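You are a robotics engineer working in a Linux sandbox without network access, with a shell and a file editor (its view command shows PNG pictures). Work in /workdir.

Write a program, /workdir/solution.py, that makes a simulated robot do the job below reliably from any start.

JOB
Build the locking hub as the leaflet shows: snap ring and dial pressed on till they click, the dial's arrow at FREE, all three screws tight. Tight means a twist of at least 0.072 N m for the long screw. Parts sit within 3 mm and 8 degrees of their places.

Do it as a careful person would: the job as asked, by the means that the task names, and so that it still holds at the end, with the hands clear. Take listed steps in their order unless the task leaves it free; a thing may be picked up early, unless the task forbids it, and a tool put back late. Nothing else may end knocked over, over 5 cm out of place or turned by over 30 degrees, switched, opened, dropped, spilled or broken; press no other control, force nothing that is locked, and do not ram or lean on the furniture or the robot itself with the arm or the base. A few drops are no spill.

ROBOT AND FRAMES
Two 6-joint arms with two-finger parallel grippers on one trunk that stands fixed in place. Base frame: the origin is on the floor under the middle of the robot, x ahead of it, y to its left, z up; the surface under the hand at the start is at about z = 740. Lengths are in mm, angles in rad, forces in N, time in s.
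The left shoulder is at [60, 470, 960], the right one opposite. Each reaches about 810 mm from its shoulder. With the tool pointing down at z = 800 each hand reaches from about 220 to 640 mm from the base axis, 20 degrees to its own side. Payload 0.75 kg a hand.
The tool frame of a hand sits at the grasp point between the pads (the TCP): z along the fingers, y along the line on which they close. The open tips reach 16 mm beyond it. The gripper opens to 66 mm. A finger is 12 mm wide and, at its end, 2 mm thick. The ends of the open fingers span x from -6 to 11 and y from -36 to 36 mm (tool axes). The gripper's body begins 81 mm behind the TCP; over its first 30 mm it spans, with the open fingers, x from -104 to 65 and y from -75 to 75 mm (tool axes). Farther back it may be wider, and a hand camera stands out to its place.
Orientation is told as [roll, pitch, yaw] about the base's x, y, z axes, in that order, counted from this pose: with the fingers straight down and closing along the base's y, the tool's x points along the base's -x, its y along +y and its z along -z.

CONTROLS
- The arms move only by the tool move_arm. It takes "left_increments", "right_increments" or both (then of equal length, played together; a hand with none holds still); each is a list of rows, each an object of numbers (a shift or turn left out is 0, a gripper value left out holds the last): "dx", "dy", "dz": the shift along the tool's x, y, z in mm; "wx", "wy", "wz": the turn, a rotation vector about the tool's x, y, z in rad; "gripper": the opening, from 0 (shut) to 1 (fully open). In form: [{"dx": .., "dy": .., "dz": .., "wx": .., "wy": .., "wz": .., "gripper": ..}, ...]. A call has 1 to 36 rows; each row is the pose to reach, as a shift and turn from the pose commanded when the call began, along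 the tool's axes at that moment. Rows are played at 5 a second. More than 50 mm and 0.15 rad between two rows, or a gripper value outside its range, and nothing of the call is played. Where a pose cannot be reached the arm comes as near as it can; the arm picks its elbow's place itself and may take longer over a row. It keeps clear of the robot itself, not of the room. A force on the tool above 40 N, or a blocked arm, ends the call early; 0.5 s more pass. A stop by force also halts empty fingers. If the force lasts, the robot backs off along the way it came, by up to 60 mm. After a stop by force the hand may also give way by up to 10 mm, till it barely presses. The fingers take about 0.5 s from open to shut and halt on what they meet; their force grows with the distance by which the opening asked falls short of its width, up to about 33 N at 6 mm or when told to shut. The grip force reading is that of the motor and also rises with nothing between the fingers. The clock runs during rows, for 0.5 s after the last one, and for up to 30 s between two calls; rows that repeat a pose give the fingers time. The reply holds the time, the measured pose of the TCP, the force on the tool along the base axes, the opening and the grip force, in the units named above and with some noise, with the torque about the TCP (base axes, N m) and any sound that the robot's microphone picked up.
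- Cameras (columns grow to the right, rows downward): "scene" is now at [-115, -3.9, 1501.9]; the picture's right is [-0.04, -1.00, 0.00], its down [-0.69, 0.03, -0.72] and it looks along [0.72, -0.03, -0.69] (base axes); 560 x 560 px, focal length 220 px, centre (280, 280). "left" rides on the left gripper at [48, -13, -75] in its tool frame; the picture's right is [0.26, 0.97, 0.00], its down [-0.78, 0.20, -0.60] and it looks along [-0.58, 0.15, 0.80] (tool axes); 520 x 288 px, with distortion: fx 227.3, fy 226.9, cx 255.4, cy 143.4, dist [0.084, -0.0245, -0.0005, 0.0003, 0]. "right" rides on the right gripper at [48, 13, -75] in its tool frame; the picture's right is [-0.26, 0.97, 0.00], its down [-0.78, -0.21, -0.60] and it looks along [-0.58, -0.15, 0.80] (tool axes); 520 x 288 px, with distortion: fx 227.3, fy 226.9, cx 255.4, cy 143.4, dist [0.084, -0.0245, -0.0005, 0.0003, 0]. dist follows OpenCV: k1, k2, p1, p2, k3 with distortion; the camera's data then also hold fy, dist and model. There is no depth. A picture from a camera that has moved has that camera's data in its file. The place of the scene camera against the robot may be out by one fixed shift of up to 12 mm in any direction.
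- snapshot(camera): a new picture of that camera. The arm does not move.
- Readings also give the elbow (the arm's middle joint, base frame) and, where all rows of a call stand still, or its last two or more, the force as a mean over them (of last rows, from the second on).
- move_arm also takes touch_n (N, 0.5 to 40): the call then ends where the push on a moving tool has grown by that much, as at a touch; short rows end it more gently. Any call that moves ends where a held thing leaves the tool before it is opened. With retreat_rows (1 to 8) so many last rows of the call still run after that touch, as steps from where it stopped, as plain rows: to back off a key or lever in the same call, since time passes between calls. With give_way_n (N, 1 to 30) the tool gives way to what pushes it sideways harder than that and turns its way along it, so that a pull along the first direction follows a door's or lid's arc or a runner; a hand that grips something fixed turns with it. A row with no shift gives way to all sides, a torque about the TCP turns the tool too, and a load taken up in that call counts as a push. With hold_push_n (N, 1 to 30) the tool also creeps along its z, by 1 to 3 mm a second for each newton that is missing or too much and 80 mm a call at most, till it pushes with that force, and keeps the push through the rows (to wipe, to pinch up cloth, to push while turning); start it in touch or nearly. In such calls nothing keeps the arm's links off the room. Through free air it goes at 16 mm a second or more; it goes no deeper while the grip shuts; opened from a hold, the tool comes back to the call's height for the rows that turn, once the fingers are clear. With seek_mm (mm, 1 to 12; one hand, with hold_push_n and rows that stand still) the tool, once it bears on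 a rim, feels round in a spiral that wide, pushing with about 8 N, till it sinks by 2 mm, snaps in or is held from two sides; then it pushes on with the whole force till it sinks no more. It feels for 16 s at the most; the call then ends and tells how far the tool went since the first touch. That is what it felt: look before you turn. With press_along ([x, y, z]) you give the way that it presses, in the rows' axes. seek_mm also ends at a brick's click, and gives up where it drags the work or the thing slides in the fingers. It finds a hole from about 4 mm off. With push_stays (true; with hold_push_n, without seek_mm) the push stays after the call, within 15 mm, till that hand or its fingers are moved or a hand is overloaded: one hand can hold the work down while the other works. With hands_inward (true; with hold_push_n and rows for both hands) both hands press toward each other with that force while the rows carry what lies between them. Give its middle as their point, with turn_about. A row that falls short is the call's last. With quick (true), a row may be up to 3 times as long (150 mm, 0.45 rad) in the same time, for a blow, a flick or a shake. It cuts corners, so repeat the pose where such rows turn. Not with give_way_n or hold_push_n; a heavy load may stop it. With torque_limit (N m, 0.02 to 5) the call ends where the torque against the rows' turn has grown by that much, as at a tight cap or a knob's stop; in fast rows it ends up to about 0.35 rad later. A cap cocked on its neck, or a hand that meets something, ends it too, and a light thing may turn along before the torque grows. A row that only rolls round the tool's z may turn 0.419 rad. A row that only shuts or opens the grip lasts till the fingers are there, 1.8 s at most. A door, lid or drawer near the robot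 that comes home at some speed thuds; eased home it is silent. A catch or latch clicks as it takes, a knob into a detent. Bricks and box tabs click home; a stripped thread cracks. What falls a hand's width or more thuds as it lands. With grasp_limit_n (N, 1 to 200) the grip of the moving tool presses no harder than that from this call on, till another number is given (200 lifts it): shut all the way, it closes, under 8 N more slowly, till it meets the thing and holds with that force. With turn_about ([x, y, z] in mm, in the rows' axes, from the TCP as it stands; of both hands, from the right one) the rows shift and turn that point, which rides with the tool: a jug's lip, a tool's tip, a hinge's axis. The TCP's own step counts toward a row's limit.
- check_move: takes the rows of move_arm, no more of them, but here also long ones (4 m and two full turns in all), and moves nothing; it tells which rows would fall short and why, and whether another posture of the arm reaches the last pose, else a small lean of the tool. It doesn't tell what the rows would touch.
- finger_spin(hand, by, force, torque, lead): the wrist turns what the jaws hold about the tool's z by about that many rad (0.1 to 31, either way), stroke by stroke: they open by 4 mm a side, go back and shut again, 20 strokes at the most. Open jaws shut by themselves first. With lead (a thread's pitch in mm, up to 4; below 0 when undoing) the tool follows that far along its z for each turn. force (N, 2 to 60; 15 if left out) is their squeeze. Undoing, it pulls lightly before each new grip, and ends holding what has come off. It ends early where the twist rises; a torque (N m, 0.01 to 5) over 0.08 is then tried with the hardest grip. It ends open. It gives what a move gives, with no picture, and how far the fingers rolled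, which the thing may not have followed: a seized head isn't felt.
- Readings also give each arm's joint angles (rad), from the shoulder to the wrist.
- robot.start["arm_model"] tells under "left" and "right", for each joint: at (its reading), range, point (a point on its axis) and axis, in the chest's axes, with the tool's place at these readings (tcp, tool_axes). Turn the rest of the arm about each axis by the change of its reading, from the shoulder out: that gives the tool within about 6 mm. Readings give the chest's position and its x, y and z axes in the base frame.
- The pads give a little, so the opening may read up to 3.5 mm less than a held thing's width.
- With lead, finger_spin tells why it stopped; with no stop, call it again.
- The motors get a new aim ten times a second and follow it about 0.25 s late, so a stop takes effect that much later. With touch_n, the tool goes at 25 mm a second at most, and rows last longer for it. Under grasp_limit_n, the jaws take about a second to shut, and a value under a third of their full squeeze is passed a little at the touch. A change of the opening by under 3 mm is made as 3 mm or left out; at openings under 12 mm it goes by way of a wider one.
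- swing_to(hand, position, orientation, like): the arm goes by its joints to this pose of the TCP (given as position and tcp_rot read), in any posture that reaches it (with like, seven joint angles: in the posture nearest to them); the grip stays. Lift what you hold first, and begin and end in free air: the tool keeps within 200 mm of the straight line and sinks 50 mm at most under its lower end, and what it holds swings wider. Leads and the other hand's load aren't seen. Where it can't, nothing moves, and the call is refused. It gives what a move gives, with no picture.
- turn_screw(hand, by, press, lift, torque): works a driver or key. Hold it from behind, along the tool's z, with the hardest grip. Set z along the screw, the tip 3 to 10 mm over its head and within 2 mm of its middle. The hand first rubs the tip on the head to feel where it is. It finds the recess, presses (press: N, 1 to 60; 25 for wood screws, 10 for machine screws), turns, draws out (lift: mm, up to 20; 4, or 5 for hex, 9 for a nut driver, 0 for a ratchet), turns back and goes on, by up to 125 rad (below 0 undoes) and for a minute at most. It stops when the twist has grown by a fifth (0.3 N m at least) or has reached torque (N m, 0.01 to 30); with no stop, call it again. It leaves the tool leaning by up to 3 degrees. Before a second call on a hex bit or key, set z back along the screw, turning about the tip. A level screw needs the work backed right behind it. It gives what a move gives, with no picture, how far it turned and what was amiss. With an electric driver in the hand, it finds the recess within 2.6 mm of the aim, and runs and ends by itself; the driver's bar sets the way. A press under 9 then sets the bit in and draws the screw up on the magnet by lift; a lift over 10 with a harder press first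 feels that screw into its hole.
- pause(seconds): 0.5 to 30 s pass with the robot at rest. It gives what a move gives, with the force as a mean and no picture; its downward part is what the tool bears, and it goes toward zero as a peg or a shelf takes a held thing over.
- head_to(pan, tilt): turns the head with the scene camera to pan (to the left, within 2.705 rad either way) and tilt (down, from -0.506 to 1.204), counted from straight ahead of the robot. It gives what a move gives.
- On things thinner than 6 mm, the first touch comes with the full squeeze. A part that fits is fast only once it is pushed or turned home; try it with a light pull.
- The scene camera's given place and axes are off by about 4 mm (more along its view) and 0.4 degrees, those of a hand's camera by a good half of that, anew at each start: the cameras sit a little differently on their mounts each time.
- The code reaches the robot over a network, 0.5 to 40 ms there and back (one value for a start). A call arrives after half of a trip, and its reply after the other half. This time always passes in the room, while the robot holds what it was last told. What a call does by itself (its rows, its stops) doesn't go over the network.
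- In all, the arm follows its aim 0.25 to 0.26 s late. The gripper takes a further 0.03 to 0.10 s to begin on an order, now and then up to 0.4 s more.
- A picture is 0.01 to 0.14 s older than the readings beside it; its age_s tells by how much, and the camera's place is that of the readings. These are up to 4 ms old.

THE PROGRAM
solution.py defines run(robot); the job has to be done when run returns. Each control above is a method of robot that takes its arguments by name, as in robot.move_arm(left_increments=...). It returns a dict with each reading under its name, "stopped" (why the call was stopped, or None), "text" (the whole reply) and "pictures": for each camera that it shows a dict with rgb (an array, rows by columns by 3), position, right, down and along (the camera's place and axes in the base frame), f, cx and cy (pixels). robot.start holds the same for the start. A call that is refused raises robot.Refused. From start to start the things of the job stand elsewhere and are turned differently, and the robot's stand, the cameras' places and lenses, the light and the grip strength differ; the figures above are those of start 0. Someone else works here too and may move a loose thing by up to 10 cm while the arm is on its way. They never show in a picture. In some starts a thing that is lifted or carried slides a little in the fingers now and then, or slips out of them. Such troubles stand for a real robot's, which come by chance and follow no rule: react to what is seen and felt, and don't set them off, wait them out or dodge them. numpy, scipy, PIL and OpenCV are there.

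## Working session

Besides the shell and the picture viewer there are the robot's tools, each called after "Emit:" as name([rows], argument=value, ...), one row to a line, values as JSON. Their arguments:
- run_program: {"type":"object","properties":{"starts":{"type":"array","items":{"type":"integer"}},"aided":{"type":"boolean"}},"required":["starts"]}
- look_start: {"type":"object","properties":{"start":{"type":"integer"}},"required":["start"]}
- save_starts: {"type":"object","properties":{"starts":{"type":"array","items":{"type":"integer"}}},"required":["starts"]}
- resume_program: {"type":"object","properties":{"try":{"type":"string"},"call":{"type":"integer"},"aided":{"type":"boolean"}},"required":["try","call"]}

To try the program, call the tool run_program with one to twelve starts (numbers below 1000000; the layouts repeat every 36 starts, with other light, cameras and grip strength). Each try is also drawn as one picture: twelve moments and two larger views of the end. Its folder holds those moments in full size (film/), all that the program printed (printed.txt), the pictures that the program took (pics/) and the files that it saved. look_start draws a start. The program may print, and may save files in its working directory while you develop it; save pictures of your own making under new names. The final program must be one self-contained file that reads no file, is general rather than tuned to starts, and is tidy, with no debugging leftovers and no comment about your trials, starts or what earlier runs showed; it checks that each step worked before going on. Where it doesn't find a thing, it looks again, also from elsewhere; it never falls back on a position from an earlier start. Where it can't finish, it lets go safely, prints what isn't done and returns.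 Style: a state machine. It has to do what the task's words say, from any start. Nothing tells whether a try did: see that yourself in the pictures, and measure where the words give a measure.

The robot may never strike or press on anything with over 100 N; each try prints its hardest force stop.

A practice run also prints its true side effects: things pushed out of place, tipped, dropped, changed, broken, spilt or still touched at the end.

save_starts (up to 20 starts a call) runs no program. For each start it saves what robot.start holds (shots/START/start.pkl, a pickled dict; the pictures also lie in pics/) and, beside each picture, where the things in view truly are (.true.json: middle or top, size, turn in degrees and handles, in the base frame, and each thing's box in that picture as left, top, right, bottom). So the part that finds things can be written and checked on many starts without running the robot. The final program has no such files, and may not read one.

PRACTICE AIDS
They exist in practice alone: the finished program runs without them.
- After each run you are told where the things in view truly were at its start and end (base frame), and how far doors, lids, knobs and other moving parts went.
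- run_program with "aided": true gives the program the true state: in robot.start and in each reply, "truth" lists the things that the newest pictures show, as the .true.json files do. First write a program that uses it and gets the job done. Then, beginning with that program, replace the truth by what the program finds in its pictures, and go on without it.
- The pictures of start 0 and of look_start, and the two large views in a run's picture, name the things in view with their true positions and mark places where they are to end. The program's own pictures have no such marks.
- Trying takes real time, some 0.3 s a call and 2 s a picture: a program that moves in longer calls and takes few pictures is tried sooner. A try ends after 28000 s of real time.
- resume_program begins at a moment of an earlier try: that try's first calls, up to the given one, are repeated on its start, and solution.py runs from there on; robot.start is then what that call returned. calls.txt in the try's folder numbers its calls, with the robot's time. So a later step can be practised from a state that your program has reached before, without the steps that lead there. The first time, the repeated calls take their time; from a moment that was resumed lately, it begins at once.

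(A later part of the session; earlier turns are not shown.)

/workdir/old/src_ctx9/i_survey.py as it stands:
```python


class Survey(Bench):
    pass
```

```bash
cd /workdir; grep -v "calibrated\|  hub \|push \|poke \|approach\|stroke\|TEXT\| expected\|fixtures" runs/051_start0/dbg.txt | cut -c1-250 | head -110
```

```text
mount left 0.99
mount right 0.98
base pic 2 score 0.89 [508.99 -65.67 772.68   0.81  -2.99  -0.57]
 sought hub body 0.80 0 (array([ 412., -253.,  741.]), 1) TRUE 412 -252 z740..774 yaw -10 tilt 0
 sought hub cover 0.81 0 (array([ 600., -134.,  739.]), 0) TRUE 598 -135 z740..760 yaw 53 tilt 0
 sought clutch ring 0.67 0 (array([ 361., -394.,  739.]), 0) TRUE 359 -393 z740..754 yaw 194 tilt 0
 sought nylon cam 0.76 0 (array([ 482., -543.,  743.]), 0) TRUE 481 -543 z740..766 yaw 68 tilt 0
 sought hub dial 0.75 0 (array([ 507., -433.,  741.]), 1) TRUE 506 -432 z740..765 yaw -80 tilt 0
 sought return spring 0.87 0 (array([363., 305., 744.]), 0) TRUE 363 305 z740..766 yaw -79 tilt 0
 sought bronze thrust washer 0.80 0 (array([387., 172., 766.]), 0) TRUE 386 173 z764..768 yaw 0 tilt 0
 sought drive gear 0.86 0 (array([330.,  19., 744.]), 0) TRUE 331 19 z740..760 yaw 52 tilt 0
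 sought stubby screwdriver 0.59 0 (array([ 605., -359.,  745.]), 0) TRUE 605 -362 z745..843 yaw 27 tilt 84
 sought snap ring 0.70 0 (array([381., 103., 766.]), 0) TRUE 381 103 z764..770 yaw 0 tilt 0
 sought long screw 0.70 2 (array([641., 147., 753.]), 0) TRUE 627 186 z752..816 yaw 14 tilt 0
 sought long screw 0.70 1 (array([631., 185., 752.]), 0) TRUE 627 186 z752..816 yaw 14 tilt 0
 sought long screw 0.66 0 (array([650., 108., 753.]), 0) TRUE 627 186 z752..816 yaw 14 tilt 0
 sought dowel pin 1.02 1 (array([429., 261., 754.]), 0) TRUE 429 261 z752..778 yaw 160 tilt 0
 sought dowel pin 0.96 0 (array([468.,  19., 740.]), 0) TRUE 429 261 z752..778 yaw 160 tilt 0
== c0 call 159 t 189 real 258
PLAN dowel pin left worth 2.09 at [429. 261. 752.] tilt 0.00 lean 0.60 heading -59 turn 0 None False t 189
  first pic 49 score 0.78 [ 4.5 -1.5 -1.8 -0.   0.   0. ] TRUE 429 261 z752..778 yaw 160 tilt 0
  second pic 50 score [0.81 0.8 ] [-5.2  1.7  4.9  0.   0.3  0.9] [428.73 260.83 755.11]
  miss [-0.48 -0.41 -0.76]
  width 6.5 force 33.6
  hand pics [51] part [0.76] hub [] w 6.5 slid [ 0.  -0.5  0.3 -0.4  0.6  0. ]
== h0 call 174 t 209 real 281
  hand pics [53, 54] part [0.87 0.76] hub [0.81 0.69] w 6.5 slid [-0.3  0.5 -0.5  1.9  1.3 -0. ]
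    off [-0.6  1.4 10.5  2.7  1.5  0.2] cams [ 0.6 -0.6 -0.5  0.1 -0.1 -0. ] [ 0.2  0.1  0.   0.   0.  -0. ] TRUE 521 -37 z780..806 yaw 172 tilt 1
  hand pics [55, 56] part [0.79 0.47] hub [0.75 0.69] w 6.5 slid [-1.6  1.8 -0.7  1.8  1.6 -0. ]
    off [-0.1  0.2 -3.7  1.6  1.  -0.1] cams [-0.1  0.3 -0.   0.  -0.1  0. ] [-0.   0.1 -0.  -0.   0.  -0. ] TRUE 522 -39 z766..793 yaw 174 tilt 4
== i0 call 195 t 237 real 321
  inspect pics [57, 58] part [0.93 0.67] hub [0.78 0.66] off [ 0.7 -0.6  6.8  2.1  0.4  0. ] TRUE 522 -39 z765..791 yaw 172 tilt 4
== n0 call 202 t 243 real 328
  JUDGE not seated [ 0.7 -0.6  6.8  2.1  0.4  0. ]
  inspect pics [59, 60] part [0.93 0.71] hub [0.78 0.67] off [ 0.8 -0.7  0.6  2.2  0.9 -0. ] TRUE 522 -39 z759..785 yaw 173 tilt 4
== n0 call 223 t 269 real 356
== c1 call 223 t 269 real 356
PLAN dowel pin right worth 2.24 at [468.  19. 740.] tilt 0.00 lean 0.35 heading 43 turn 0 None False t 269
  first pic 61 score 0.73 [-2.  -0.5 -0.3  0.   0.2  0. ] TRUE 466 19 z740..766 yaw -59 tilt 0
  second pic 62 score [0.76 0.78] [-0.3 -0.2  0.  -0.1  0.3 -1.7] [465.36  18.23 739.75]
  miss [0.52 0.27 1.48]
  width 6.5 force 32.9
  hand pics [63] part [0.84] hub [] w 6.5 slid [ 0.3  0.6  0.6 -0.4  0.8 -0. ]
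== h1 call 238 t 289 real 379
  hand pics [65, 66] part [0.81 0.97] hub [0.67 0.82] w 6.5 slid [-0.1  0.1  0.1  0.6 -0.2 -0. ]
    off [-0.8  1.5  8.3  0.7 -0.2  0.1] cams [ 0.6  0.4 -0.9  0.  -0.  -0.1] [ 0.5 -0.4  0.7  0.   0.   0. ] TRUE 521 -91 z778..804 yaw -51 tilt 1
  hand pics [67, 68] part [0.78 0.59] hub [0.62 0.83] w 6.5 slid [-0.5 -0.3  0.7  0.3  0.3  0. ]
    off [ 0.5  1.1 -3.   0.5  0.  -0. ] cams [ 0.   0.1  0.2 -0.  -0.  -0.1] [-0.3  0.2 -0.5 -0.   0.   0. ] TRUE 522 -91 z766..792 yaw -53 tilt 2
== i1 call 261 t 316 real 417
  inspect pics [69, 70] part [0.84 0.97] hub [0.71 0.82] off [ 0.6  0.3  5.1 -2.7  1.7 -0. ] TRUE 522 -91 z763..790 yaw -53 tilt 6
== n1 call 268 t 322 real 425
  JUDGE not seated [ 0.6  0.3  5.1 -2.7  1.7 -0. ]
  inspect pics [71, 72] part [0.87 0.99] hub [0.72 0.84] off [ 0.2  0.3  0.8 -2.   0.8 -0. ] TRUE 522 -91 z759..786 yaw -53 tilt 4
== n1 call 286 t 340 real 448
== c2 call 286 t 340 real 448
PLAN bronze thrust washer left worth 2.06 at [387. 172. 764.] tilt 0.00 lean 0.66 heading -95 turn 30 None False t 340
  first pic 73 score 0.65 [-0.4  2.2  2.1 -0.1 -0.1  0. ] TRUE 386 173 z764..768 yaw 0 tilt 0
  second pic 74 score [0.71 0.81] [ 0.2 -0.6  0.3  0.5  0.2  0. ] [386.69 173.98 766.44]
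  miss [ 0.85 -0.24  0.1 ]
  width 36.9 force 32.8
  hand pics [75] part [0.6] hub [] w 36.9 slid [-0.2 -0.   0.6 -0.3 -0.2 -0. ]
== h2 call 301 t 360 real 471
  hand pics [77, 78] part [0.73 0.74] hub [0.84 0.69] w 36.5 slid [ 0.1 -0.4 -1.   4.1  0.   0. ]
    off [-0.4 -1.3 32.5  4.5  0.  -0.2] cams [ 0.7 -0.6 -0.5 -0.  -0.1 -0. ] [ 0. -0. -0. -0.  0.  0.] TRUE 496 -66 z800..807 yaw 31 tilt 4
  hand pics [79, 80] part [0.82 0.79] hub [0.76 0.7 ] w 36.5 slid [-0.1  0.6  0.6 -3.  -0.2 -0. ]
    off [-0.5  0.9 20.7 -2.8  0.1 -0.2] cams [ 0.3 -0.3 -0.  -0.   0.   0. ] [ 0.1  0.2  0.4 -0.   0.  -0. ] TRUE 495 -65 z788..795 yaw 31 tilt 4
== i2 call 318 t 383 real 528
  inspect pics [81, 82] part [0.9  0.87] hub [0.81 0.68] off [-0.1 -0.1  1.3  0.1  1.6  0. ] TRUE 495 -65 z770..774 yaw 31 tilt 0
== n2 call 325 t 389 real 537
== c3 call 325 t 389 real 537
PLAN drive gear right worth 2.18 at [330.  19. 740.] tilt 0.01 lean 0.20 heading 4 turn 0 None False t 389
  first pic 83 score 0.76 [-0.4 -0.2  1.6 -0.1  0.6 -1. ] TRUE 331 19 z740..760 yaw 52 tilt 0
  second pic 84 score [0.78 0.66] [ 0.  -0.3 -0.   0.   0.  -0.4] [329.49  18.53 741.68]
  miss [ 0.68 -0.62  0.9 ]
  width 36.5 force 32.9
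  hand pics [85] part [0.58] hub [] w 36.5 slid [ 0.7  0.2 -0.2  0.2 -2.5 -0.5]
== h3 call 340 t 412 real 560
  hand pics [87, 88] part [0.39 0.87] hub [0.83 0.88] w 36.5 slid [ 0.3  0.4 -0.5  0.2  0.1 -1.5]
    off [-0.2  0.7 43.2  0.6  0.3 -1.2] cams [ 0.6  0.1 -0.2  0.1  0.2  0.1] [ 0.2 -0.3  0.2  0.  -0.  -0. ] TRUE 495 -65 z811..833 yaw 60 tilt 2
  hand pics [89, 90] part [0.6  0.85] hub [0.82 0.89] w 36.5 slid [-0.9 -0.7 -0.7 -0.8  3.5  0.5]
    off [-1.7 -1.3 26.1 -1.1  3.4  0.6] cams [ 0.4 -0.2  0.1  0.1  0.1 -0.1] [-0.1  0.2 -0.3 -0.   0.  -0. ] TRUE 494 -66 z794..816 yaw 62 tilt 2
  hand pics [91, 92] part [0.61 0.9 ] hub [0.83 0.91] w 36.5 slid [ 0.2  0.1  0.1  0.  -0.3 -0.5]
    off [-2.1 -1.3 26.8 -0.5 -0.6 -0.5] cams [-0.   0.1  0.   0.   0.  -0. ] [ 0.  0.  0. -0. -0.  0.] TRUE 493 -66 z795..817 yaw 61 tilt 3
  hand pics [93, 94] part [0.54 0.88] hub [0.84 0.89] w 36.5 slid [-0.1 -0.   0.1 -0.  -0.1  0.3]
    off [ 0.3 -0.9 28.5 -0.2 -0.6  0.6] cams [ 0.1 -0.  -0.1  0.1  0.1  0. ] [-0.4 -0.  -0.1 -0.   0.  -0. ] TRUE 495 -66 z796..819 yaw 62 tilt 3
== i3 call 369 t 448 real 619
  inspect pics [95, 96] part [0.69 0.67] hub [0.88 0.88] off [-0.   0.   1.4  0.5 -2.5 -0.4] TRUE 495 -65 z774..794 yaw 61 tilt 0
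== n3 call 376 t 453 real 626
== c4 call 376 t 453 real 626
PLAN snap ring right worth 2.18 at [381. 103. 764.] tilt 0.00 lean 0.48 heading 50 turn 0 None False t 453
  first pic 97 score 0.70 [ 0.8  0.1 -1.5 -0.1 -0.1  0. ] TRUE 381 103 z764..770 yaw 0 tilt 0
  second pic 98 score [0.7  0.74] [-1.3 -0.2  1.1 -0.2  0.1 -0.7] [380.67 102.47 763.56]
  miss [0.35 1.   1.59]
  width 27.0 force 32.8
  hand pics [99] part [0.63] hub [] w 27.0 slid [-0.  -0.   0.4  0.6 -0.3  0. ]
== h4 call 393 t 475 real 650
  hand pics [101, 102] part [0.69 0.67] hub [0.68 0.88] w 27.0 slid [-0.1 -0.2  0.1 -0.5  0.6  0. ]
    off [ 1.  -0.6 45.6  0.2  0.9 -0.3] cams [ 0.6  0.1 -0.5  0.3 -0.  -0.1] [-0.2 -0.3 -0.   0.  -0.  -0. ] TRUE 496 -65 z814..821 yaw 1 tilt 1
  hand pics [103, 104] part [0.6  0.33] hub [0.69 0.91] w 27.0 slid [-0.3 -0.3  0.3  0.   0.2 -0. ]
    off [-0.1 -1.  29.   0.8  0.2  0.4] cams [ 0.1 -0.1  0.2  0.2  0.   0.1] [ 0.3  0.5 -0.  -0.   0.   0. ] TRUE 495 -65 z797..804 yaw 2 tilt 1
== i4 call 408 t 492 real 680
  inspect pics [105, 106] part [0.84 0.69] hub [0.8 0.9] off [ 0.2 -0.5  2.1 -1.3 -1.5 -0. ] TRUE 495 -65 z796..802 yaw 1 tilt 0
== n4 call 415 t 497 real 687
  JUDGE not seated [ 0.2 -0.5  2.1 -1.3 -1.5 -0. ]
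  inspect pics [107, 108] part [0.79 0.71] hub [0.8 0.9] off [ 0.3 -0.4  1.3 -0.2 -4.   0. ] TRUE 495 -65 z795..801 yaw 2 tilt 0
== n4 call 429 t 512 real 704
== c5 call 429 t 512 real 704
PLAN return spring left worth 2.08 at [363. 305. 740.] tilt 0.00 lean 0.66 heading -104 turn 40 None False t 512
  first pic 109 score 0.91 [-0.1  0.7  1.5  0.4  0.2 -0. ] TRUE 363 305 z740..766 yaw -79 tilt 0
  second pic 110 score [0.91 0.72] [-0.5  0.4  0.4 -0.2 -0.1 -1.5] [362.81 305.75 741.98]
```

```bash
cd /workdir; grep -v "calibrated\|  hub \|push \|poke \|approach\|stroke\|TEXT\| expected\|fixtures" runs/051_start0/dbg.txt | cut -c1-250 | sed -n 111,175p
```

```text
  miss [-0.34 -0.81  0.89]
  width 48.6 force 9.5
  hand pics [111] part [0.8] hub [] w 48.6 slid [-0.1 -0.1  0.7 -0.   0.2  0. ]
== h5 call 443 t 532 real 726
  hand pics [113, 114] part [0.74 0.67] hub [0.52 0.66] w 48.6 slid [-0.   0.4  0.1  0.5 -0.  -0. ]
    off [ 2.1  3.  35.4  1.  -0.4  0.4] cams [-0.5  0.8  0.6 -0.1 -0.1 -0. ] [-0.5 -0.3 -0.9  0.   0.  -0. ] TRUE 496 -63 z803..830 yaw -34 tilt 1
  hand pics [115, 116] part [0.81 0.68] hub [0.65 0.7 ] w 48.6 slid [-0.  -0.3 -0.2 -0.9 -0.1 -0. ]
    off [ 0.3 -0.  19.5 -0.6 -0.7  0.2] cams [ 0.9 -0.4 -0.3 -0.1 -0.1  0.1] [ 0.6  0.2  0.8 -0.   0.   0. ] TRUE 495 -65 z788..815 yaw -34 tilt 1
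== i5 call 462 t 556 real 771
  inspect pics [117, 118] part [0.88 0.67] hub [0.87 0.68] off [-0.3 -1.8  1.4 -0.7 -0.5 -0. ] TRUE 496 -67 z770..796 yaw -35 tilt 0
== n5 call 469 t 562 real 781
== c6 call 469 t 562 real 781
PLAN hub body right worth 2.30 at [ 412. -253.  740.] tilt 0.01 lean 0.00 heading 140 turn 0 None False t 562
  first pic 119 score 0.78 [ 0.9  0.1  1.5  0.5  0.2 -0.2] TRUE 412 -252 z740..774 yaw -10 tilt 0
  second pic 120 score [0.78 0.67] [-0.5 -0.4  0.1  0.   0.4  0.2] [ 412.71 -252.89  742.03]
  miss [ 0.83  0.41 -0.92]
  width 14.8 force 33.0
  hand pics [121] part [0.62] hub [] w 14.8 slid [ 0.4 -0.2  0.3 -0.3 -0.8 -0.1]
== h6 call 484 t 581 real 803
  hand pics [123, 124] part [0.7 0.7] hub [0.82 0.79] w 14.8 slid [ 0.3 -0.4 -1.9 -0.9 -0.9  1.1]
    off [-0.1 -0.1 23.3 -1.2 -1.1  1.2] cams [ 0.   0.1 -0.8 -0.1 -0.1  0.1] [ 0.2 -0.2  0.   0.  -0.  -0. ] TRUE 495 -64 z791..828 yaw 1 tilt 1
  hand pics [125, 126] part [0.7  0.76] hub [0.78 0.79] w 14.8 slid [ 0.1  0.2  0.   0.2 -0.1  0.1]
    off [ 0.5  0.8  9.   0.3 -0.2  0.2] cams [0.4 0.  0.3 0.  0.1 0.1] [-0.2 -0.  -0.1 -0.  -0.  -0. ] TRUE 496 -64 z778..813 yaw 0 tilt 1
== i6 call 500 t 603 real 845
  inspect pics [127, 128] part [0.86 0.73] hub [0.88 0.76] off [ 0.1  0.3  0.2 -0.3 -0.3 -0.3] TRUE 495 -64 z770..804 yaw 0 tilt 0
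== n6 call 507 t 609 real 855
== c7 call 507 t 609 real 855
PLAN clutch ring right worth 2.14 at [ 361. -394.  740.] tilt 0.01 lean 0.20 heading -86 turn 180 None False t 609
  NO CHECKED WAY
  first pic 129 score 0.79 [-2.2  0.   0.3  0.5 -0.6 -0.3] TRUE 359 -393 z740..754 yaw 194 tilt 0
  second pic 130 score [0.72 0.78] [ 1.1  0.6  2.1 -0.1 -0.2  1.1] [ 359.58 -393.24  742.68]
  miss [0.55 0.03 0.01]
  width 57.8 force 33.0
  hand pics [131] part [0.78] hub [] w 57.8 slid [-0.1 -0.4 -0.2 -0.8  0.1 -0.1]
== h7 call 603 t 642 real 911
  [606] STOPPED: stopped in row 1 (right hand): the held thing left the tool; the commanded pose is now the measured one
TROUBLE Trouble the hand was stopped on its way in insert setbacks 0 t 651
 sought clutch ring 0.30 0 None 
 sought clutch ring 0.26 0 None 
 sought clutch ring 0.34 1 None 
TROUBLE Trouble no hand can take the clutch ring in plan setbacks 5 t 922
TROUBLE Trouble no hand can take the clutch ring in plan setbacks 6 t 937
 sought clutch ring 0.31 0 None 
 sought clutch ring 0.18 0 None 
 sought clutch ring 0.31 0 None 
 sought clutch ring 0.12 0 None 
 sought clutch ring 0.25 0 None 
END t 1382 real 1731 fitted 7 tight 0 troubles 3
```

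```bash
cd /workdir; grep -n "h7 call" runs/051_start0/dbg.txt; awk '/PLAN clutch/{f=1} f{print}' runs/051_start0/dbg.txt | cut -c1-230 | grep -v "calibrated" | head -30 | cut -c1-200; echo ...; sed -n 598,612p runs/051_start0/calls.txt | cut -c1-200; ls runs/051_start0 runs/051_start0/film
```

```text
343:== h7 call 603 t 642 real 911
PLAN clutch ring right worth 2.14 at [ 361. -394.  740.] tilt 0.01 lean 0.20 heading -86 turn 180 None False t 609
  [510] TEXT: right hand would fall short: row 23, 24, 25, 26, 27, 28, 29, 30, 31 (row 23: joint 6 at its end (1 is at the shoulder); short by 6.0 mm and 2.251 rad; another p
  [511] TEXT: right hand would fall short: row 23, 24, 25, 26, 27, 28, 29, 30, 31 (row 23: joint 6 at its end (1 is at the shoulder); short by 6.0 mm and 2.251 rad; another p
  [512] TEXT: right hand would fall short: row 23, 24, 25, 26, 27, 28, 29, 30, 31 (row 23: joint 6 at its end (1 is at the shoulder); short by 6.0 mm and 2.164 rad; another p
  [513] TEXT: right hand would fall short: row 23, 24, 25, 26, 27, 28, 29, 30, 31, 32 (row 23: joint 6 at its end (1 is at the shoulder); short by 5.0 mm and 2.164 rad; anoth
  [514] TEXT: right hand would fall short: row 23, 24, 25, 26, 27, 28, 29, 30, 31, 32, 33, 34 (row 23: joint 6 at its end (1 is at the shoulder); short by 5.0 mm and 2.182 ra
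  [515] TEXT: right hand would fall short: row 16, 17, 18, 19, 20 (row 16: joint 6 at its end (1 is at the shoulder); short by 10.0 mm and 2.269 rad; another posture of the a
  [516] TEXT: right hand would fall short: row 16, 17, 18, 19, 20, 21, 22 (row 16: joint 6 at its end (1 is at the shoulder); short by 8.0 mm and 2.286 rad; another posture o
  [517] TEXT: right hand would fall short: row 23, 24, 25, 26, 27, 28, 29, 30, 31 (row 23: joint 6 at its end (1 is at the shoulder); short by 6.0 mm and 2.251 rad; another p
  [518] TEXT: right hand would fall short: row 23, 24, 25, 26, 27, 28, 29, 30 (row 23: joint 6 at its end (1 is at the shoulder); short by 6.0 mm and 2.182 rad; another postu
  [519] TEXT: right hand would fall short: row 23, 24, 25, 26, 27, 28, 29, 30 (row 23: joint 6 at its end (1 is at the shoulder); short by 6.0 mm and 2.182 rad; another postu
  [520] TEXT: right hand would fall short: row 23, 24, 25, 26, 27, 28, 29, 30, 31 (row 23: joint 6 at its end (1 is at the shoulder); short by 6.0 mm and 2.182 rad; another p
  [521] TEXT: right hand would fall short: row 23, 24, 25, 26, 27, 28, 29, 30, 31, 32 (row 23: joint 6 at its end (1 is at the shoulder); short by 6.0 mm and 2.199 rad; anoth
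  [522] TEXT: right hand would fall short: row 23, 24, 25, 26, 27, 28, 29, 30, 31, 32, 33, 34 (row 23: joint 6 at its end (1 is at the shoulder); short by 5.0 mm and 2.199 ra
  [523] TEXT: right hand would fall short: row 16, 17, 18, 19, 20 (row 16: joint 6 at its end (1 is at the shoulder); short by 10.0 mm and 2.286 rad; another posture of the a
  [524] TEXT: right hand would fall short: row 16, 17, 18, 19, 20, 21, 22 (row 16: joint 6 at its end (1 is at the shoulder); short by 8.0 mm and 2.304 rad; another posture o
  [525] TEXT: right hand would fall short: row 23, 24, 25, 26, 27, 28, 29, 30 (row 23: joint 6 at its end (1 is at the shoulder); short by 6.0 mm and 2.182 rad; another postu
  [526] TEXT: right hand would fall short: row 21, 22, 23, 24, 25, 26, 27 (row 21: joint 6 at its end (1 is at the shoulder); short by 7.0 mm and 2.286 rad; another posture o
  [527] TEXT: right hand would fall short: row 21, 22, 23, 24, 25, 26, 27 (row 21: joint 6 at its end (1 is at the shoulder); short by 7.0 mm and 2.286 rad; another posture o
  [528] TEXT: right hand would fall short: row 21, 22, 23, 24, 25, 26, 27, 28 (row 21: joint 6 at its end (1 is at the shoulder); short by 7.0 mm and 2.286 rad; another postu
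  [529] TEXT: right hand would fall short: row 21, 22, 23, 24, 25, 26, 27, 28, 29 (row 21: joint 6 at its end (1 is at the shoulder); short by 7.0 mm and 2.286 rad; another p
  [530] TEXT: right hand would fall short: row 21, 22, 23, 24, 25, 26, 27, 28, 29, 30, 31 (row 21: joint 6 at its end (1 is at the shoulder); short by 7.0 mm and 2.286 rad; a
  [531] TEXT: right hand would fall short: row 15, 16, 17, 18 (row 15: joint 6 at its end (1 is at the shoulder); short by 14.0 mm and 2.286 rad; another posture of the arm r
  [532] TEXT: right hand would fall short: row 15, 16, 17, 18, 19, 20 (row 15: joint 6 at its end (1 is at the shoulder); short by 10.0 mm and 2.286 rad; another posture of t
  [533] TEXT: right hand would fall short: row 21, 22, 23, 24, 25, 26, 27 (row 21: joint 6 at its end (1 is at the shoulder); short by 7.0 mm and 2.286 rad; another posture o
  [534] TEXT: right hand would fall short: row 21, 22, 23, 24, 25, 26, 27 (row 21: joint 6 at its end (1 is at the shoulder); short by 7.0 mm and 2.251 rad; another posture o
  [535] TEXT: right hand would fall short: row 21, 22, 23, 24, 25, 26, 27 (row 21: joint 6 at its end (1 is at the shoulder); short by 7.0 mm and 2.251 rad; another posture o
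  [536] TEXT: right hand would fall short: row 21, 22, 23, 24, 25, 26, 27, 28 (row 21: joint 6 at its end (1 is at the shoulder); short by 7.0 mm and 2.251 rad; another postu
  [537] TEXT: right hand would fall short: row 21, 22, 23, 24, 25, 26, 27, 28, 29 (row 21: joint 6 at its end (1 is at the shoulder); short by 7.0 mm and 2.251 rad; another p
  [538] TEXT: right hand would fall short: row 21, 22, 23, 24, 25, 26, 27, 28, 29, 30, 31 (row 21: joint 6 at its end (1 is at the shoulder); short by 7.0 mm and 2.251 rad; a
...
598 635.4 s move_arm
599 637.5 s move_arm
600 638.9 s move_arm
601 640.2 s move_arm
602 641.6 s move_arm
603 641.6 s snapshot
604 641.8 s check_move
605 649.6 s move_arm
606 650.6 s move_arm
607 651.7 s move_arm
608 652.8 s move_arm
609 654.0 s move_arm
610 655.3 s move_arm
611 657.1 s move_arm
612 657.1 s check_move
runs/051_start0:
calls.txt
ck_c0.pkl
ck_c1.pkl
ck_c2.pkl
ck_c3.pkl
ck_c4.pkl
ck_c5.pkl
ck_c6.pkl
ck_c7.pkl
ck_h0.pkl
ck_h1.pkl
ck_h2.pkl
ck_h3.pkl
ck_h4.pkl
ck_h5.pkl
ck_h6.pkl
ck_h7.pkl
ck_i0.pkl
ck_i1.pkl
ck_i2.pkl
ck_i3.pkl
ck_i4.pkl
ck_i5.pkl
ck_i6.pkl
ck_n0.pkl
ck_n1.pkl
ck_n2.pkl
ck_n3.pkl
ck_n4.pkl
ck_n5.pkl
ck_n6.pkl
dbg.txt
film
film.png
fits2.pkl
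moves.pkl
pics
pics.pkl
printed.txt
solution.py

runs/051_start0/film:
00_0s.png
01_41s.png
02_89s.png
03_154s.png
04_219s.png
05_340s.png
06_471s.png
07_721s.png
08_845s.png
09_988s.png
10_1222s.png
11_1382s.png
```

```bash
cd /workdir; cat src/i_survey.py
```

```text
# ---------------------------------------------------------------- finding things

FAR_VIEWS = [(0.0, 0.0, 210), (-0.8, 0.3, 210), (0.8, 0.3, 210), (0.0, 0.45, 300)]
NEAR_VIEWS = [(0.0, 0.6, 150), (-0.8, 0.3, 150), (0.8, 0.3, 150)]
OVERLOOKS = [(200, 560, 0.25), (200, 490, 0.8), (200, 350, 0.25), (200, 210, 0.25), (200, 70, 0.8), (200, 70, 0.25),
             (330, 70, -0.3), (400, 140, -0.3), (470, 210, -0.3), (470, 140, 0.8), (470, 280, 0.8), (470, 350, -0.3),
             (470, 420, -0.3), (470, 490, -0.3), (330, 490, -0.3), (330, 350, -0.3)]
CELL = 3.0
TILE = 20
GRID = np.stack(np.meshgrid(np.arange(170, 900, CELL), np.arange(-760, 760, CELL), TABLE, indexing="ij"), -1)[:, :, 0]
FAR_OFF = np.array([1.5, 1.5, 1.5, 0.006, 0.006, 0.006])
RESTING = np.array([6.0, 6.0, 3.0, 0.012, 0.012, 0.15])
LEANING = np.array([6.0, 6.0, 4.0, 0.1, 0.1, 0.15])
TILTS = [rot_exp(polar(tilt, a)) for tilt in (0.22, 0.48) for a in np.arange(8) * np.pi / 4]


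def view_worth(picture, P):
    """How well a picture shows these points: best from near and from above, and not at all if they are hidden."""
    ray = picture.pose[:3, 3] - P
    distance = np.linalg.norm(ray, axis=-1)
    return picture.clear(picture.project(P)) * (ray[..., 2] / distance) * np.minimum(300.0 / distance, 1.3) ** 2


def best_views(pictures, P, count=3, hiding=()):
    """The few pictures that show some points best and well; one at least."""
    views = []
    for picture in pictures:
        worth = view_worth(picture, P)
        for other in hiding if worth.any() else ():
            worth = worth * (1 - 0.7 * other.shape.hides(P, picture.pose[:3, 3]))
        views.append((-worth.mean() * (worth > 0).mean() * (worth.max() > 0.15), picture))
    return ranked(views)[:np.clip(sum(cost < -0.03 for cost, _ in views), 1, count)]


def table_colour(pictures, middle):
    """The commonest colour of the table round a point, as one camera sees it."""
    P = GRID[::4, ::4][np.linalg.norm((GRID[::4, ::4] - middle) / [200, 450, 1e3], np.inf, -1) < 1]
    worth = np.array([view_worth(picture, P) for picture in pictures])
    tones = np.array([sample(picture.tones, picture.project(P[None]))[0] for picture in pictures])
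    tones = tones[worth.argmax(0), np.arange(len(P))][worth.max(0) > 0.2]
    alike = cdist(*[tones - 0.8 * (tones @ LIGHT)[:, None]] * 2) < 4.0
    return np.median(tones[alike[alike.sum(1).argmax()]], 0)


def table_maps(pictures, middle):
    """Tells for the grid where it has the colour of the table round a point, where that of wood, and where edges show.

    From here on, the pictures' tones count from the table's.
    """
    usual = {side: table_colour([picture for picture in pictures if picture.side == side], middle) for side in ("left", "right")}
    worth = np.array([view_worth(picture, GRID) for picture in pictures])
    good, votes = worth > np.maximum(0.5 * worth.max(0), 0.08), 0.0
    for picture, counts in zip(pictures, good):
        picture.tones -= usual[picture.side]
        change = ndimage.gaussian_filter(picture.tones, (0.8, 0.8, 0))
        light = change @ LIGHT
        alike = np.linalg.norm(change - light[..., None], axis=-1) < 5.5
        alike &= abs(light - np.median(np.append(light[alike], 0))) < 30.0
        edgy = np.hypot(*picture.slopes).max(-1) * (picture.blocked == 0) > 3.0
        marks = np.float32(np.dstack([alike, change @ BLUE < -28.0, ndimage.maximum_filter(edgy, 9)]))
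        votes = votes + counts * np.moveaxis(sample(marks, picture.project(GRID)), -1, 0)
    return votes > np.array([0.6, 0.6, 0.45])[:, None, None] * good.sum(0)


def table_margin(bare):
    """How far the grid's points lie inside the table's edge."""
    patches, _ = ndimage.label(ndimage.binary_opening(bare, iterations=4))
    largest = patches == np.bincount(patches[patches > 0]).argmax()
    inside = cv2.fillConvexPoly(np.zeros(bare.shape, np.uint8), cv2.convexHull(cv2.findNonZero(np.uint8(largest))), 1)
    return CELL * ndimage.distance_transform_edt(np.pad(inside, 1))[1:-1, 1:-1]


def footprint(mask, half, turns, allowed):
    """The pose of the rectangle on the table that a mask over the grid fills best, with none of it round about."""
    ticks = np.arange(-int(norm(half) / CELL) - 5, int(norm(half) / CELL) + 6) * CELL
    P, found = np.stack(np.meshgrid(ticks, ticks, -1e3, indexing="ij"), -1)[:, :, 0], []
    for turn in turns:
        depth = gaps(P, [block(pose(R=rot_z(turn)), 0.0, half=half)])[..., 0]
        inside, outside = (depth > -25) & (depth < -2), (depth > 2) & (depth < 12)
        value = allowed * cv2.filter2D(mask.astype(np.float32), -1, inside / inside.sum() - outside / outside.sum())
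        found.append((-value.max(), pose(GRID.reshape(-1, 3)[value.argmax()], rot_z(turn))))
    return ranked(found)[0]


def likely_places(shape, attitudes, pictures, floor, wanted, count):
    """The poses over the wanted points of the grid at which a shape's outline lies best on the pictures' edges."""
    value = np.zeros((len(attitudes), 3, *wanted.shape))
    for row, column in product(range(0, wanted.shape[0], TILE), range(0, wanted.shape[1], TILE)):
        tile = np.s_[row:row + TILE, column:column + TILE]
        P = floor[tile][wanted[tile]]
        for (j, picture), (k, A) in product(enumerate(best_views(pictures, P) if len(P) else []), enumerate(attitudes)):
            value[k, j][tile][wanted[tile]] = agreement(shape, picture, shifted(A, P.mean(0)), P - P.mean(0))
    value = np.sort(ndimage.maximum_filter(value, (1, 1, 3, 3)) + 0.1 * value, 1)
    value = 0.65 * value[:, 2] + 0.35 * value[:, 1]
    best = value.max(0) * wanted
    tops = np.argwhere((best == ndimage.maximum_filter(best, 9)) & (best > 0.15))
    return ranked((-best[i, j], shifted(attitudes[value[:, i, j].argmax()], floor[i, j])) for i, j in tops)[:count]


def rod_bonus(fit, rod):
    """What the tones inside a rod's outline add to its score: lying, it is no edge of wood; a pin that stands is dark."""
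    axis = np.arange(3, 24, 3)[None, :, None] * UP
    tones = np.array([np.median(sample(view.tones, view.pixels(apply(fit.between(view, rod), axis)))[0], 0)
                      for view in fit.poses if isinstance(view, Picture)])
    if lying(fit.poses[rod]):
        return -0.25 * np.mean(tones @ BLUE < -15.0)
    return (rod.shape is PIN) * (0.35 * np.mean(abs(tones @ LIGHT + 52.0) < 16.0) - 0.2)


def confirm(shape, pictures, guesses, span, sigmas, period=0.0, hiding=()):
    """The score and the pose of a shape near some guesses, by the pictures that show that place best."""
    outline, count = shape.outline(1e3 * UP + 300.0), 5 if shape is PIN else 3
    views, found = best_views(pictures, apply(guesses[0], outline[::5, :3]), count, hiding), []
    for start in spots(shape, views[:1], guesses, span, sigmas, period, 3 + len(guesses) // 4, hiding)[:4] + guesses[:1]:
        thing = Thing(shape, start)
        doubts = {thing: doubt(sigmas, thing, pose(start[:3, 3])), **{view: doubt(FAR_OFF, view, start) for view in views}}
        fit = Fit([thing], views, doubts, (4, 2), hiding=hiding)
        found.append((fit.score(least=0.4 * count * len(outline)) + rod_bonus(fit, thing), fit.poses[thing]))
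    return best_of(found)


class Survey(Bench):
    """Finds the base, the parts and what they stand on, in pictures from the hands' cameras."""

    def __init__(self, robot):
        super().__init__(robot)
        self.area, self.stores = None, {}

    def overlook(self, arm, x, y, heading=0.25):
        """A picture from high over a place on the arm's side of the table; after a setback, from a little elsewhere."""
        T = pose([x + abs(120 * self.whim()), -arm.sign * (y + abs(200 * self.whim())), 965], tool_axes(heading * arm.sign, 0))
        self.use(arm)
        self.travel(arm, arm.leant(T, arm.mount[:3, 3]), OPENING)
        return arm.look(arm.partner)

    def find_base(self):
        """Looks for the base from over the table, from one place after another; tells which arm saw it."""
        for (x, y), arm in product(((220, 130), (360, 130), (300, 320)), self.arms):
            picture = self.overlook(arm, x, y)
            guesses = [pose([x + 210, -arm.sign * (y - 110), FLANGE], rot_z(turn)) for turn in (0, 0.09, -0.09)]
            score, found = spot(BASE, [picture], guesses, 160, [15, 15, 15, 0.07, 0.07, 0.1], tries=10)
            say('base pic', picture.index, 'score %.2f' % score, untwist(found) * DEG)
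            if score > SEEN:
                self.base.pose, self.sightings = pose([*found[:2, 3], FLANGE], rot_z(yaw_of(found))), []
                return arm
        raise Trouble("the base is not found")

    def gauge(self, arm, wishes, base_doubt=1e-3):
        """Measures an arm's errors by looking at the base from several sides."""
        self.use(arm)
        for wish in wishes:
            known = any(hand is arm for hand, *_ in self.sightings)
            views = [(abs(np.array([turn, lean, distance]) - wish) @ [1, 2, 0.012] + self.whim(), T)
                     for distance in range(150, 331, 30)
                     for turn, lean, T in viewpoints(arm, self.base.pose[:3, 3], distance, self.blocks())]
            self.travel(arm, ranked(views), OPENING)
            span, sigmas = (16, [6, 6, 6, 0.04, 0.04, 0.04]) if known else (60, [20, 20, 15, 0.08, 0.08, 0.1])
            self.locate(arm, arm.look(), arm.q, span, sigmas)
            self.calibrate(base_doubt)
        if sum(hand is arm for hand, *_ in self.sightings) < 3:
            raise Trouble("the base is not seen well")

    def survey(self):
        """Looks over the whole table, and finds what stands on it."""
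        for arm in self.arms:
            arm.set_trim(np.eye(4))
        pictures = [self.overlook(arm, *place) for arm in self.arms for place in OVERLOOKS]
        bare, wood, edgy = table_maps(pictures, self.base.pose[:3, 3])
        if not self.find_fixtures(pictures, bare, wood) and not self.floors:
            raise Trouble("the board and the screws' holder are not found")
        self.find_parts(pictures, edgy)

    def find_fixtures(self, pictures, bare, wood):
        """Finds the table's edge, the board, the screws' holder and the leaflet; tells whether it did."""
        margin, turns, sigmas = table_margin(bare), np.arange(-1.55, 1.6, 0.05), [10, 10, 2, 0.005, 0.005, 0.05]
        guess = footprint(wood & (margin > 0), (75, 100), turns, margin > 50)
        first, board = best_of(confirm(BOARD, pictures, [guess @ pose(R=rot_z(turn))], 16, sigmas) for turn in (0, np.pi))
        beside = gaps(GRID, [block(board, FLANGE, half=(75, 100))])[..., 0] > 10
        guess = footprint(wood & beside & (margin > 0), (30, 70), turns, margin > 50)
        second, holder = confirm(HOLDER, pictures, [guess @ pose(R=rot_z(turn)) for turn in (0, 0.08, -0.08)], 25, sigmas)
        behind = (margin > 0) & (GRID[..., 0] > self.base.pose[0, 3] + 150)
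        leaflet = footprint(~bare, (96, 210), np.arange(-0.5, 0.51, 0.04), behind)
        say('fixtures %.2f %.2f' % (first, second), *[np.r_[T[:3, 3], np.degrees(yaw_of(T))] for T in (board, holder, leaflet)])
        self.found = board, holder, leaflet
        if min(first, second) < SEEN:
            return False
        board, holder = (pose([*T[:2, 3], TABLE], rot_z(yaw_of(T))) for T in (board, holder))
        self.stores = {WASHER: [board @ pose([-35, 10, 24])], SNAP_RING: [board @ pose([-40, -60, 24])],
                       SCREW: [holder @ pose([0, y, 12]) for y in (-40, 0, 40)]}
        self.floors = [block(board, TABLE + 12, half=(75, 100)), block(board @ pose([0, 70, 0]), TABLE + 18, half=(50, 14)),
                       block(self.stores[WASHER][0], TABLE + 24, 11), block(self.stores[SNAP_RING][0], TABLE + 24, 8),
                       block(holder, TABLE + 12, half=(30, 70))]
        self.holders[SCREW] = block(holder, TABLE + 52, half=(15, 60))
        self.tall = [block(leaflet, TABLE + 53 * (k + 1), half=(105 - 17 * k, 230)) for k in range(5)]
        self.area, sparse = (margin > 10) & (GRID[..., 0] < 780), np.s_[::5, ::5]
        self.tabletop, self.margin = GRID[sparse][self.area[sparse]], margin[sparse][self.area[sparse]]
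        return True

    def others(self, part):
        """What a part cannot stand in the midst of."""
        known = [other for other in (*self.parts, self.driver) if other.pose is not None and other is not part]
        holders = [holder for shape, holder in self.holders.items() if shape is not part.shape]
        return [block(self.base.pose, FLANGE + 33, 14), *self.tall, *holders, *map(self.outline, known)]

    def possible(self, part, T):
        return gaps(np.r_[part.hull(T).mean(0)[:2], TABLE], self.others(part)).min() > 0.4 * part.radius

    def weigh_up(self, part, pictures, guesses, floor):
        """The scores and the poses of a part near some guesses. Beside a step, it may lean on that."""
        hiding = [Clutter(self.blocks(part))]
        found = [confirm(part.shape, pictures, [T], 9, LEANING if part.leans(T) else RESTING, part.period, hiding) for T in guesses]
        found = [(score, T) for score, T in found if self.possible(part, T)]
        for k, T in enumerate(ranked((-score, T) for score, T in found if score > 0.18)[:4]):
            place = part.hull(T).mean(0)
            heights = floor[np.hypot(*(floor - place)[..., :2].T).T < part.radius + 22][:, 2]
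            if np.ptp(heights) > 0 and not part.rod and (k == 0 or best_of(found)[0] < SURE):
                guesses = [part.laid(R, [*place[:2], heights.min()]) for R in TILTS]
                score, S = confirm(part.shape, pictures, guesses, 15, LEANING, part.period, hiding)
                found += [(score - 0.04, S)] * bool(part.leans(S) and self.possible(part, S))
        return found

    def follow_lead(self, part):
        """Takes a part to be at the next place at which it may have been seen."""
        part.leads = [T for T in part.leads if self.possible(part, T)]
        part.pose = part.leads.pop(0) if part.leads else None
        if part is self.driver and part.pose is not None:
            self.holders[DRIVER] = block(part.pose, TABLE + 40, 36)

    def doubt_place(self, part):
        """Lets the other places at which a part may have been seen have their turn first."""
        if part.leads:
            part.leads.append(part.pose)
            self.follow_lead(part)

    def find_parts(self, pictures, edgy):
        """Finds each loose part: where it was, or else, the large ones first, in its store or anywhere on the table."""
        grounds, to_edge = self.grounds(), CELL * ndimage.distance_transform_edt(~edgy)
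        floor = GRID + UP * np.where(gaps(GRID - UP, grounds) < 0, grounds[:, 6] - TABLE, 0).max(-1, keepdims=True)
        for part in self.loose():
            score, T = best_of(self.weigh_up(part, pictures, [] if part.pose is None else [part.pose], floor))
            if part.pose is not None: say(' expected', part.name, '%.2f' % score); part.score = score
            part.pose = T if score > SEEN else None
        for part in sorted((part for part in self.loose() if part.pose is None), key=lambda part: -part.radius):
            wanted = self.area & (to_edge < part.radius) & (gaps(GRID, self.others(part)).min(-1) > 0.5 * part.radius)
            found = self.weigh_up(part, pictures, self.stores.get(part.shape, []), floor)
            for axes in part.attitudes() if best_of(found)[0] < FAINT else []:
                if best_of(found)[0] < SURE:
                    attitudes = [part.laid(R, np.zeros(3)) for R in axes]
                    places = likely_places(part.shape, attitudes, pictures, floor, wanted, 6 + len(axes))
                    found += self.weigh_up(part, pictures, places, floor)
            part.leads, least = [], max(UNSEEN, best_of(found)[0] - 0.25)
            for T in ranked((-score, T) for score, T in found if score > least):
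                if len(part.leads) < 5 and all(norm((T - lead)[:2, 3]) > 12 for lead in part.leads):
                    part.leads.append(T)
            if best_of(found)[0] > SEEN:
                self.follow_lead(part)
            part.score = best_of(found)[0]; say(' sought', part.name, '%.2f' % part.score, len(part.leads), None if part.pose is None else (np.round(part.pose[:3, 3]), round(np.degrees(tilt_of(part.pose)))), '' if part.pose is None else truth_of(self, part, part.pose))
        for part in self.loose():
            if part.pose is None:
                self.follow_lead(part)
```

```bash
cd /workdir; cat src/a_math.py | sed -n 1,123p; sed -n 95,284p src/d_fit.py
```

```text
from itertools import product

import cv2
import numpy as np
from scipy import ndimage
from scipy.optimize import least_squares
from scipy.spatial.distance import cdist
from scipy.spatial.transform import Rotation

UP = np.array([0.0, 0.0, 1.0])
TABLE = 740.0


# ---------------------------------------------------------------- geometry

def rot_x(a):
    c, s = np.cos(a), np.sin(a)
    return np.array([[1.0, 0, 0], [0, c, -s], [0, s, c]])


def rot_y(a):
    c, s = np.cos(a), np.sin(a)
    return np.array([[c, 0, s], [0, 1.0, 0], [-s, 0, c]])


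def rot_z(a):
    c, s = np.cos(a), np.sin(a)
    return np.array([[c, -s, 0], [s, c, 0], [0, 0, 1.0]])


def rot_exp(w):
    return cv2.Rodrigues(np.asarray(w, float))[0]


def rot_log(R):
    return Rotation.from_matrix(R).as_rotvec()


def pose(p=(0, 0, 0), R=None):
    T = np.eye(4)
    T[:3, 3] = p
    if R is not None:
        T[:3, :3] = R
    return T


def inv(T):
    return pose(-T[:3, :3].T @ T[:3, 3], T[:3, :3].T)


def apply(T, P):
    return np.asarray(P, float) @ T[:3, :3].T + T[:3, 3]


def carry(T, P):
    """Points in each of many poses."""
    return np.einsum("...ij,pj->...pi", T[..., :3, :3], P[:, :3]) + T[..., None, :3, 3]


def shifted(T, d):
    T = T.copy()
    T[..., :3, 3] += d
    return T


def twist(x):
    """The small motion given by a shift and a rotation vector."""
    return pose(x[:3], rot_exp(x[3:]))


def untwist(T):
    return np.r_[T[:3, 3], rot_log(T[:3, :3])]


def adjoint(T):
    """Carries small motions from the axes of frame T into the axes that T is given in."""
    R = T[:3, :3]
    return np.block([[R, np.cross(T[:3, 3], R.T).T], [np.zeros((3, 3)), R]])


def wrap(a, period=2 * np.pi):
    return (a + period / 2) % period - period / 2


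def unit(v):
    return v / np.maximum(np.linalg.norm(v, axis=-1, keepdims=True), 1e-9)


def norm(v):
    return float(np.linalg.norm(v))


def ranked(options):
    """The choices of (cost, choice) pairs, the cheapest first."""
    return [choice for _, choice in sorted(options, key=lambda option: option[0])]


def best_of(options):
    """Of (score, choice) pairs, the one that scores highest."""
    return max(options, key=lambda option: option[0], default=(0.0, None))


def polar(r, angle, z=0.0):
    return np.array([r * np.cos(angle), r * np.sin(angle), z])


def yaw_of(T):
    return float(np.arctan2(T[1, 0] - T[0, 1], T[0, 0] + T[1, 1]))


def tilt_of(T):
    return float(np.arccos(np.clip(T[2, 2], -1, 1)))


def lying(T):
    return tilt_of(T) > 1.0


def turn_between(a, b):
    """The shortest rotation that takes direction a to direction b."""
    axis = np.cross(a, b)
    return rot_exp(unit(axis) * np.arctan2(norm(axis), a @ b))


class Thing:
    """A shape at a pose."""

    def __init__(self, shape, pose):
        self.shape, self.pose = shape, pose


def edges_in_view(shape, T, eye, others=()):
    """The edge samples of a shape at pose T that show past other shapes, each given with its pose."""
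    edges = shape.outline(apply(inv(T), eye))
    for other, S in others:
        edges = edges[~other.hides(apply(inv(S) @ T, edges[:, :3]), apply(inv(S), eye))]
    return edges


def project_edges(picture, T, edges):
    """Edge samples in a picture, and the directions along and across them. T is in the camera's frame."""
    P = apply(T, edges[:, :3])
    uv = picture.pixels(P)
    along = unit(picture.pixels(P + 0.1 * edges[:, 3:6] @ T[:3, :3].T) - uv)
    across = np.c_[along[:, 1], -along[:, 0]]
    off_face = picture.pixels(P + 0.1 * edges[:, 6:9] @ T[:3, :3].T) - uv
    return uv, along, across * np.where((off_face * across).sum(1) < 0, -1, 1)[:, None]


def edge_strength(slope, edges):
    """How well slopes of tone (samples, places, channels) agree with what each edge sample expects."""
    unsigned = np.sqrt((slope @ LIGHT) ** 2 + 0.6 * (slope @ BLUE) ** 2)
    return np.where(edges[:, 9:].any(1)[:, None], -np.einsum("nsc,nc->ns", slope, edges[:, 9:]), unsigned)


class Match:
    """The steps in tone that lie across a thing's edge samples in one picture."""

    def __init__(self, picture, T, edges, reach):
        uv, along, across = project_edges(picture, T, edges)
        steps = np.arange(-reach - 1.5, reach + 1.51, 0.5)
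        line = uv[:, None] + steps[:, None] * across[:, None]
        profile = sum(sample(picture.tones, line + k * along[:, None]) for k in (-0.8, 0, 0.8)) / 3
        strength = edge_strength(2 * ndimage.gaussian_filter1d(profile, 1.2, axis=1, order=1, mode="nearest"), edges)
        middle = strength[:, 1:-1]
        peaks = (middle >= strength[:, :-2]) & (middle > strength[:, 2:]) & (middle > 1.5) & picture.clear(line[:, 1:-1])
        merit = np.where(peaks, np.sqrt(abs(middle)) * np.exp(-0.5 * (steps[1:-1] / (0.9 * reach)) ** 2), 0)
        rows, best = np.arange(len(uv)), merit.argmax(1) + 1
        before, peak, after = (strength[rows, best + k] for k in (-1, 0, 1))
        offset = steps[best] + 0.25 * (before - after) / np.minimum(before - 2 * peak + after, -1e-6)
        seen = picture.clear(uv)
        found = seen & (merit.max(1) > 0)
        self.picture, self.seen, self.points, self.across = picture, int(seen.sum()), edges[found, :3], across[found]
        self.targets, self.weights = (uv + across * offset[:, None])[found], np.minimum(peak[found] / 7, 1)

    def weigh(self, T, scale):
        """What the match tells of a small motion of the thing, and where it pulls it."""
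        P = apply(T, self.points)
        miss = ((self.targets - self.picture.pixels(P)) * self.across).sum(1)
        gain = self.across * self.picture.focal / P[:, 2:]
        push = np.c_[gain, -(gain * P[:, :2]).sum(1) / P[:, 2]] @ T[:3, :3]
        J = np.c_[push, np.cross(self.points, push)]
        trust = self.weights / (1 + (miss / scale) ** 2) ** 2
        self.merit = float((np.sqrt(self.weights) / (1 + miss ** 4)).sum())
        return J.T @ (J * trust[:, None]), J.T @ (trust * miss)


def doubt(sigmas, node=None, about=None):
    """The covariance of a pose from its doubts in mm and rad: along its own axes, or those of another frame."""
    A = np.eye(6) if node is None else adjoint(inv(node.pose) @ about)
    return A @ np.diag(np.square(sigmas)) @ A.T


class Fit:
    """Fits things to pictures. Those things and cameras whose doubt is given move; the others stay.

    `riding` names the camera that a thing is carried with. `hiding` lists things that only hide the others.
    """

    def __init__(self, things, pictures, doubts, reaches=(5, 3, 2), starts=(), riding=(), hiding=()):
        self.poses = {node: node.pose for node in (*things, *pictures, *hiding)}
        self.poses.update(starts)
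        self.slots = {node: slice(6 * k, 6 * k + 6) for k, node in enumerate(doubts)}
        for reach in reaches:
            views = [(picture, thing, self.visible(thing, picture, (*things, *hiding)))
                     for picture in pictures for thing in things]
            self.matches = {(picture, thing): Match(picture, self.between(picture, thing), edges, reach)
                            for picture, thing, edges in views if len(edges)}
            for k in range(4):
                self.settle(doubts, dict(riding), max(0.5, 0.35 * reach * 0.7 ** k))

    def between(self, a, b):
        return inv(self.poses[a]) @ self.poses[b]

    def visible(self, thing, picture, others):
        return edges_in_view(thing.shape, self.poses[thing], self.poses[picture][:3, 3],
                             [(other.shape, self.poses[other]) for other in others if other is not thing])

    def settle(self, doubts, riding, scale):
        """One step toward the poses that agree best with the matches and with what was believed."""
        ties = [(*pair, *match.weigh(self.between(*pair), scale)) for pair, match in self.matches.items()]
        for node, covariance in doubts.items():
            carrier, information = riding.get(node), np.linalg.inv(covariance)
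            believed = self.poses[carrier] @ inv(carrier.pose) @ node.pose if carrier else node.pose
            ties.append((carrier, node, information, -information @ untwist(inv(believed) @ self.poses[node])))
        self.information, total = np.zeros((6 * len(doubts),) * 2), np.zeros(6 * len(doubts))
        for a, b, information, pull in ties:
            A = np.zeros((6, len(total)))
            if a in self.slots:
                A[:, self.slots[a]] = -adjoint(self.between(b, a))
            if b in self.slots:
                A[:, self.slots[b]] = np.eye(6)
            self.information += A.T @ information @ A
            total += A.T @ pull
        step = np.linalg.solve(self.information, total)
        for node, slot in self.slots.items():
            self.poses[node] = self.poses[node] @ twist(step[slot])

    def covariance(self, node):
        return np.linalg.inv(self.information)[self.slots[node], self.slots[node]]

    def score(self, *nodes, least=20):
        """The share of the edges in view that were found in their places: of all, of a thing, or in a picture."""
        matches = [match for pair, match in self.matches.items() if all(node in pair for node in nodes)]
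        return sum(match.merit for match in matches) / max(sum(match.seen for match in matches), least)


def agreement(shape, picture, T, shifts, hiding=()):
    """How well the outline of a shape at pose T lies on the picture's edges, for each of some shifts."""
    edges = edges_in_view(shape, T, picture.pose[:3, 3], [(other.shape, other.pose) for other in hiding])
    if not len(edges):
        return np.zeros(len(shifts))
    edges = edges[::1 + len(edges) * len(shifts) // 150000]
    across = project_edges(picture, inv(picture.pose) @ T, edges)[2]
    uv = picture.project(apply(T, edges[:, :3])[:, None] + shifts)
    slope = sum(sample(picture.slopes[k], uv) * across[:, k, None, None] for k in (0, 1))
    clear = picture.clear(uv)
    return (np.clip(edge_strength(slope, edges) / 4, -0.3, 1) * clear).sum(0) / np.maximum(clear.sum(0), len(edges) / 2)


def peaks(shape, picture, guesses, span, count, hiding=()):
    """The likeliest poses of a shape among those that lie within `span` mm beside some guesses."""
    step = max(norm(guesses[0][:3, 3] - picture.pose[:3, 3]) / 150.0, span / 40.0)
    ticks = np.arange(-int(span / step), int(span / step) + 1) * step
    shifts, found = np.array([[x, y, 0.0] for x in ticks for y in ticks]), []
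    for guess in guesses:
        value = agreement(shape, picture, guess, shifts, hiding).reshape(len(ticks), -1)
        found += [(value.flat[k], shifted(guess, shifts[k]))
                  for k in np.flatnonzero(value == ndimage.maximum_filter(value, 5))]
    return [T for _, T in sorted(found, key=lambda peak: -peak[0])[:count]]


def best_turns(shape, pictures, T, period, count=2):
    """The likeliest turns of a shape about its own axis."""
    turns = [T @ pose(R=rot_z(a)) for a in np.arange(0, period, 0.06)]
    merit = [sum(agreement(shape, picture, S, np.zeros((1, 3)))[0] for picture in pictures) for S in turns]
    best = np.flatnonzero(merit == ndimage.maximum_filter1d(merit, 5, mode="wrap"))
    return [turns[k] for k in sorted(best, key=lambda k: -merit[k])[:count]]


def refine(shape, pictures, T, sigmas, reaches=(5, 3, 2), hiding=()):
    """The score and the pose of a shape that is fitted from a guess."""
    thing = Thing(shape, T)
    fit = Fit([thing], pictures, {thing: doubt(sigmas, thing, pose(T[:3, 3]))}, reaches, hiding=hiding)
    return fit.score(), fit.poses[thing]


def spots(shape, pictures, guesses, span, sigmas, period=0.0, tries=3, hiding=()):
    """Poses of a shape near some guesses, the likeliest first; at any turn if its look repeats only after `period`."""
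    starts = peaks(shape, pictures[-1], guesses, span, tries, hiding)
    if period:
        centred = [refine(shape, pictures, T, np.r_[sigmas[:5], 1e-3], (4, 2), hiding)[1] for T in starts]
        starts = [S for T in centred for S in best_turns(shape, pictures, T, period)]
    return ranked((-score, T) for score, T in (refine(shape, pictures, T, sigmas, hiding=hiding) for T in starts))


def spot(shape, pictures, guesses, span, sigmas, period=0.0, tries=3, hiding=()):
    """The score and the pose of a shape near some guesses."""
    return refine(shape, pictures, spots(shape, pictures, guesses, span, sigmas, period, tries, hiding)[0], sigmas, (2,), hiding)


def fit_mount(data, sign, width):
    """A hand camera's true place on its hand, from the outline of the fingers."""
    near, far, back, outer = FINGER
    one = [(0.85 * near + 0.15 * far, 0.85 * far + 0.15 * near, [0, -1, 1], 8),
           (0.97 * far + 0.03 * back, back, [-1, -1, 0], 25), (0.95 * near + 0.05 * outer, outer, [1, 0, 0.3], 25)]
    edges = [segment(*on_fingers(np.array([a, b]), width)[k], np.array(out) * [1, side, 1], DARK, n)
             for a, b, out, n in one for k, side in enumerate((1, -1))]
    fingers, picture = Thing(Shape(edges), inv(nominal_mount(sign))), Picture(data, np.eye(4))
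    fits = [Fit([fingers], [picture], {fingers: doubt([3, 3, 3, 0.004, 0.004, 0.004])}, (8, 5, 3, 2),
                {fingers: fingers.pose @ pose(3.5 * (np.array(shift) - 1))}) for shift in np.ndindex(3, 3, 3)]
    best = max(fits, key=Fit.score)
    return best.score(), inv(best.poses[fingers])
```

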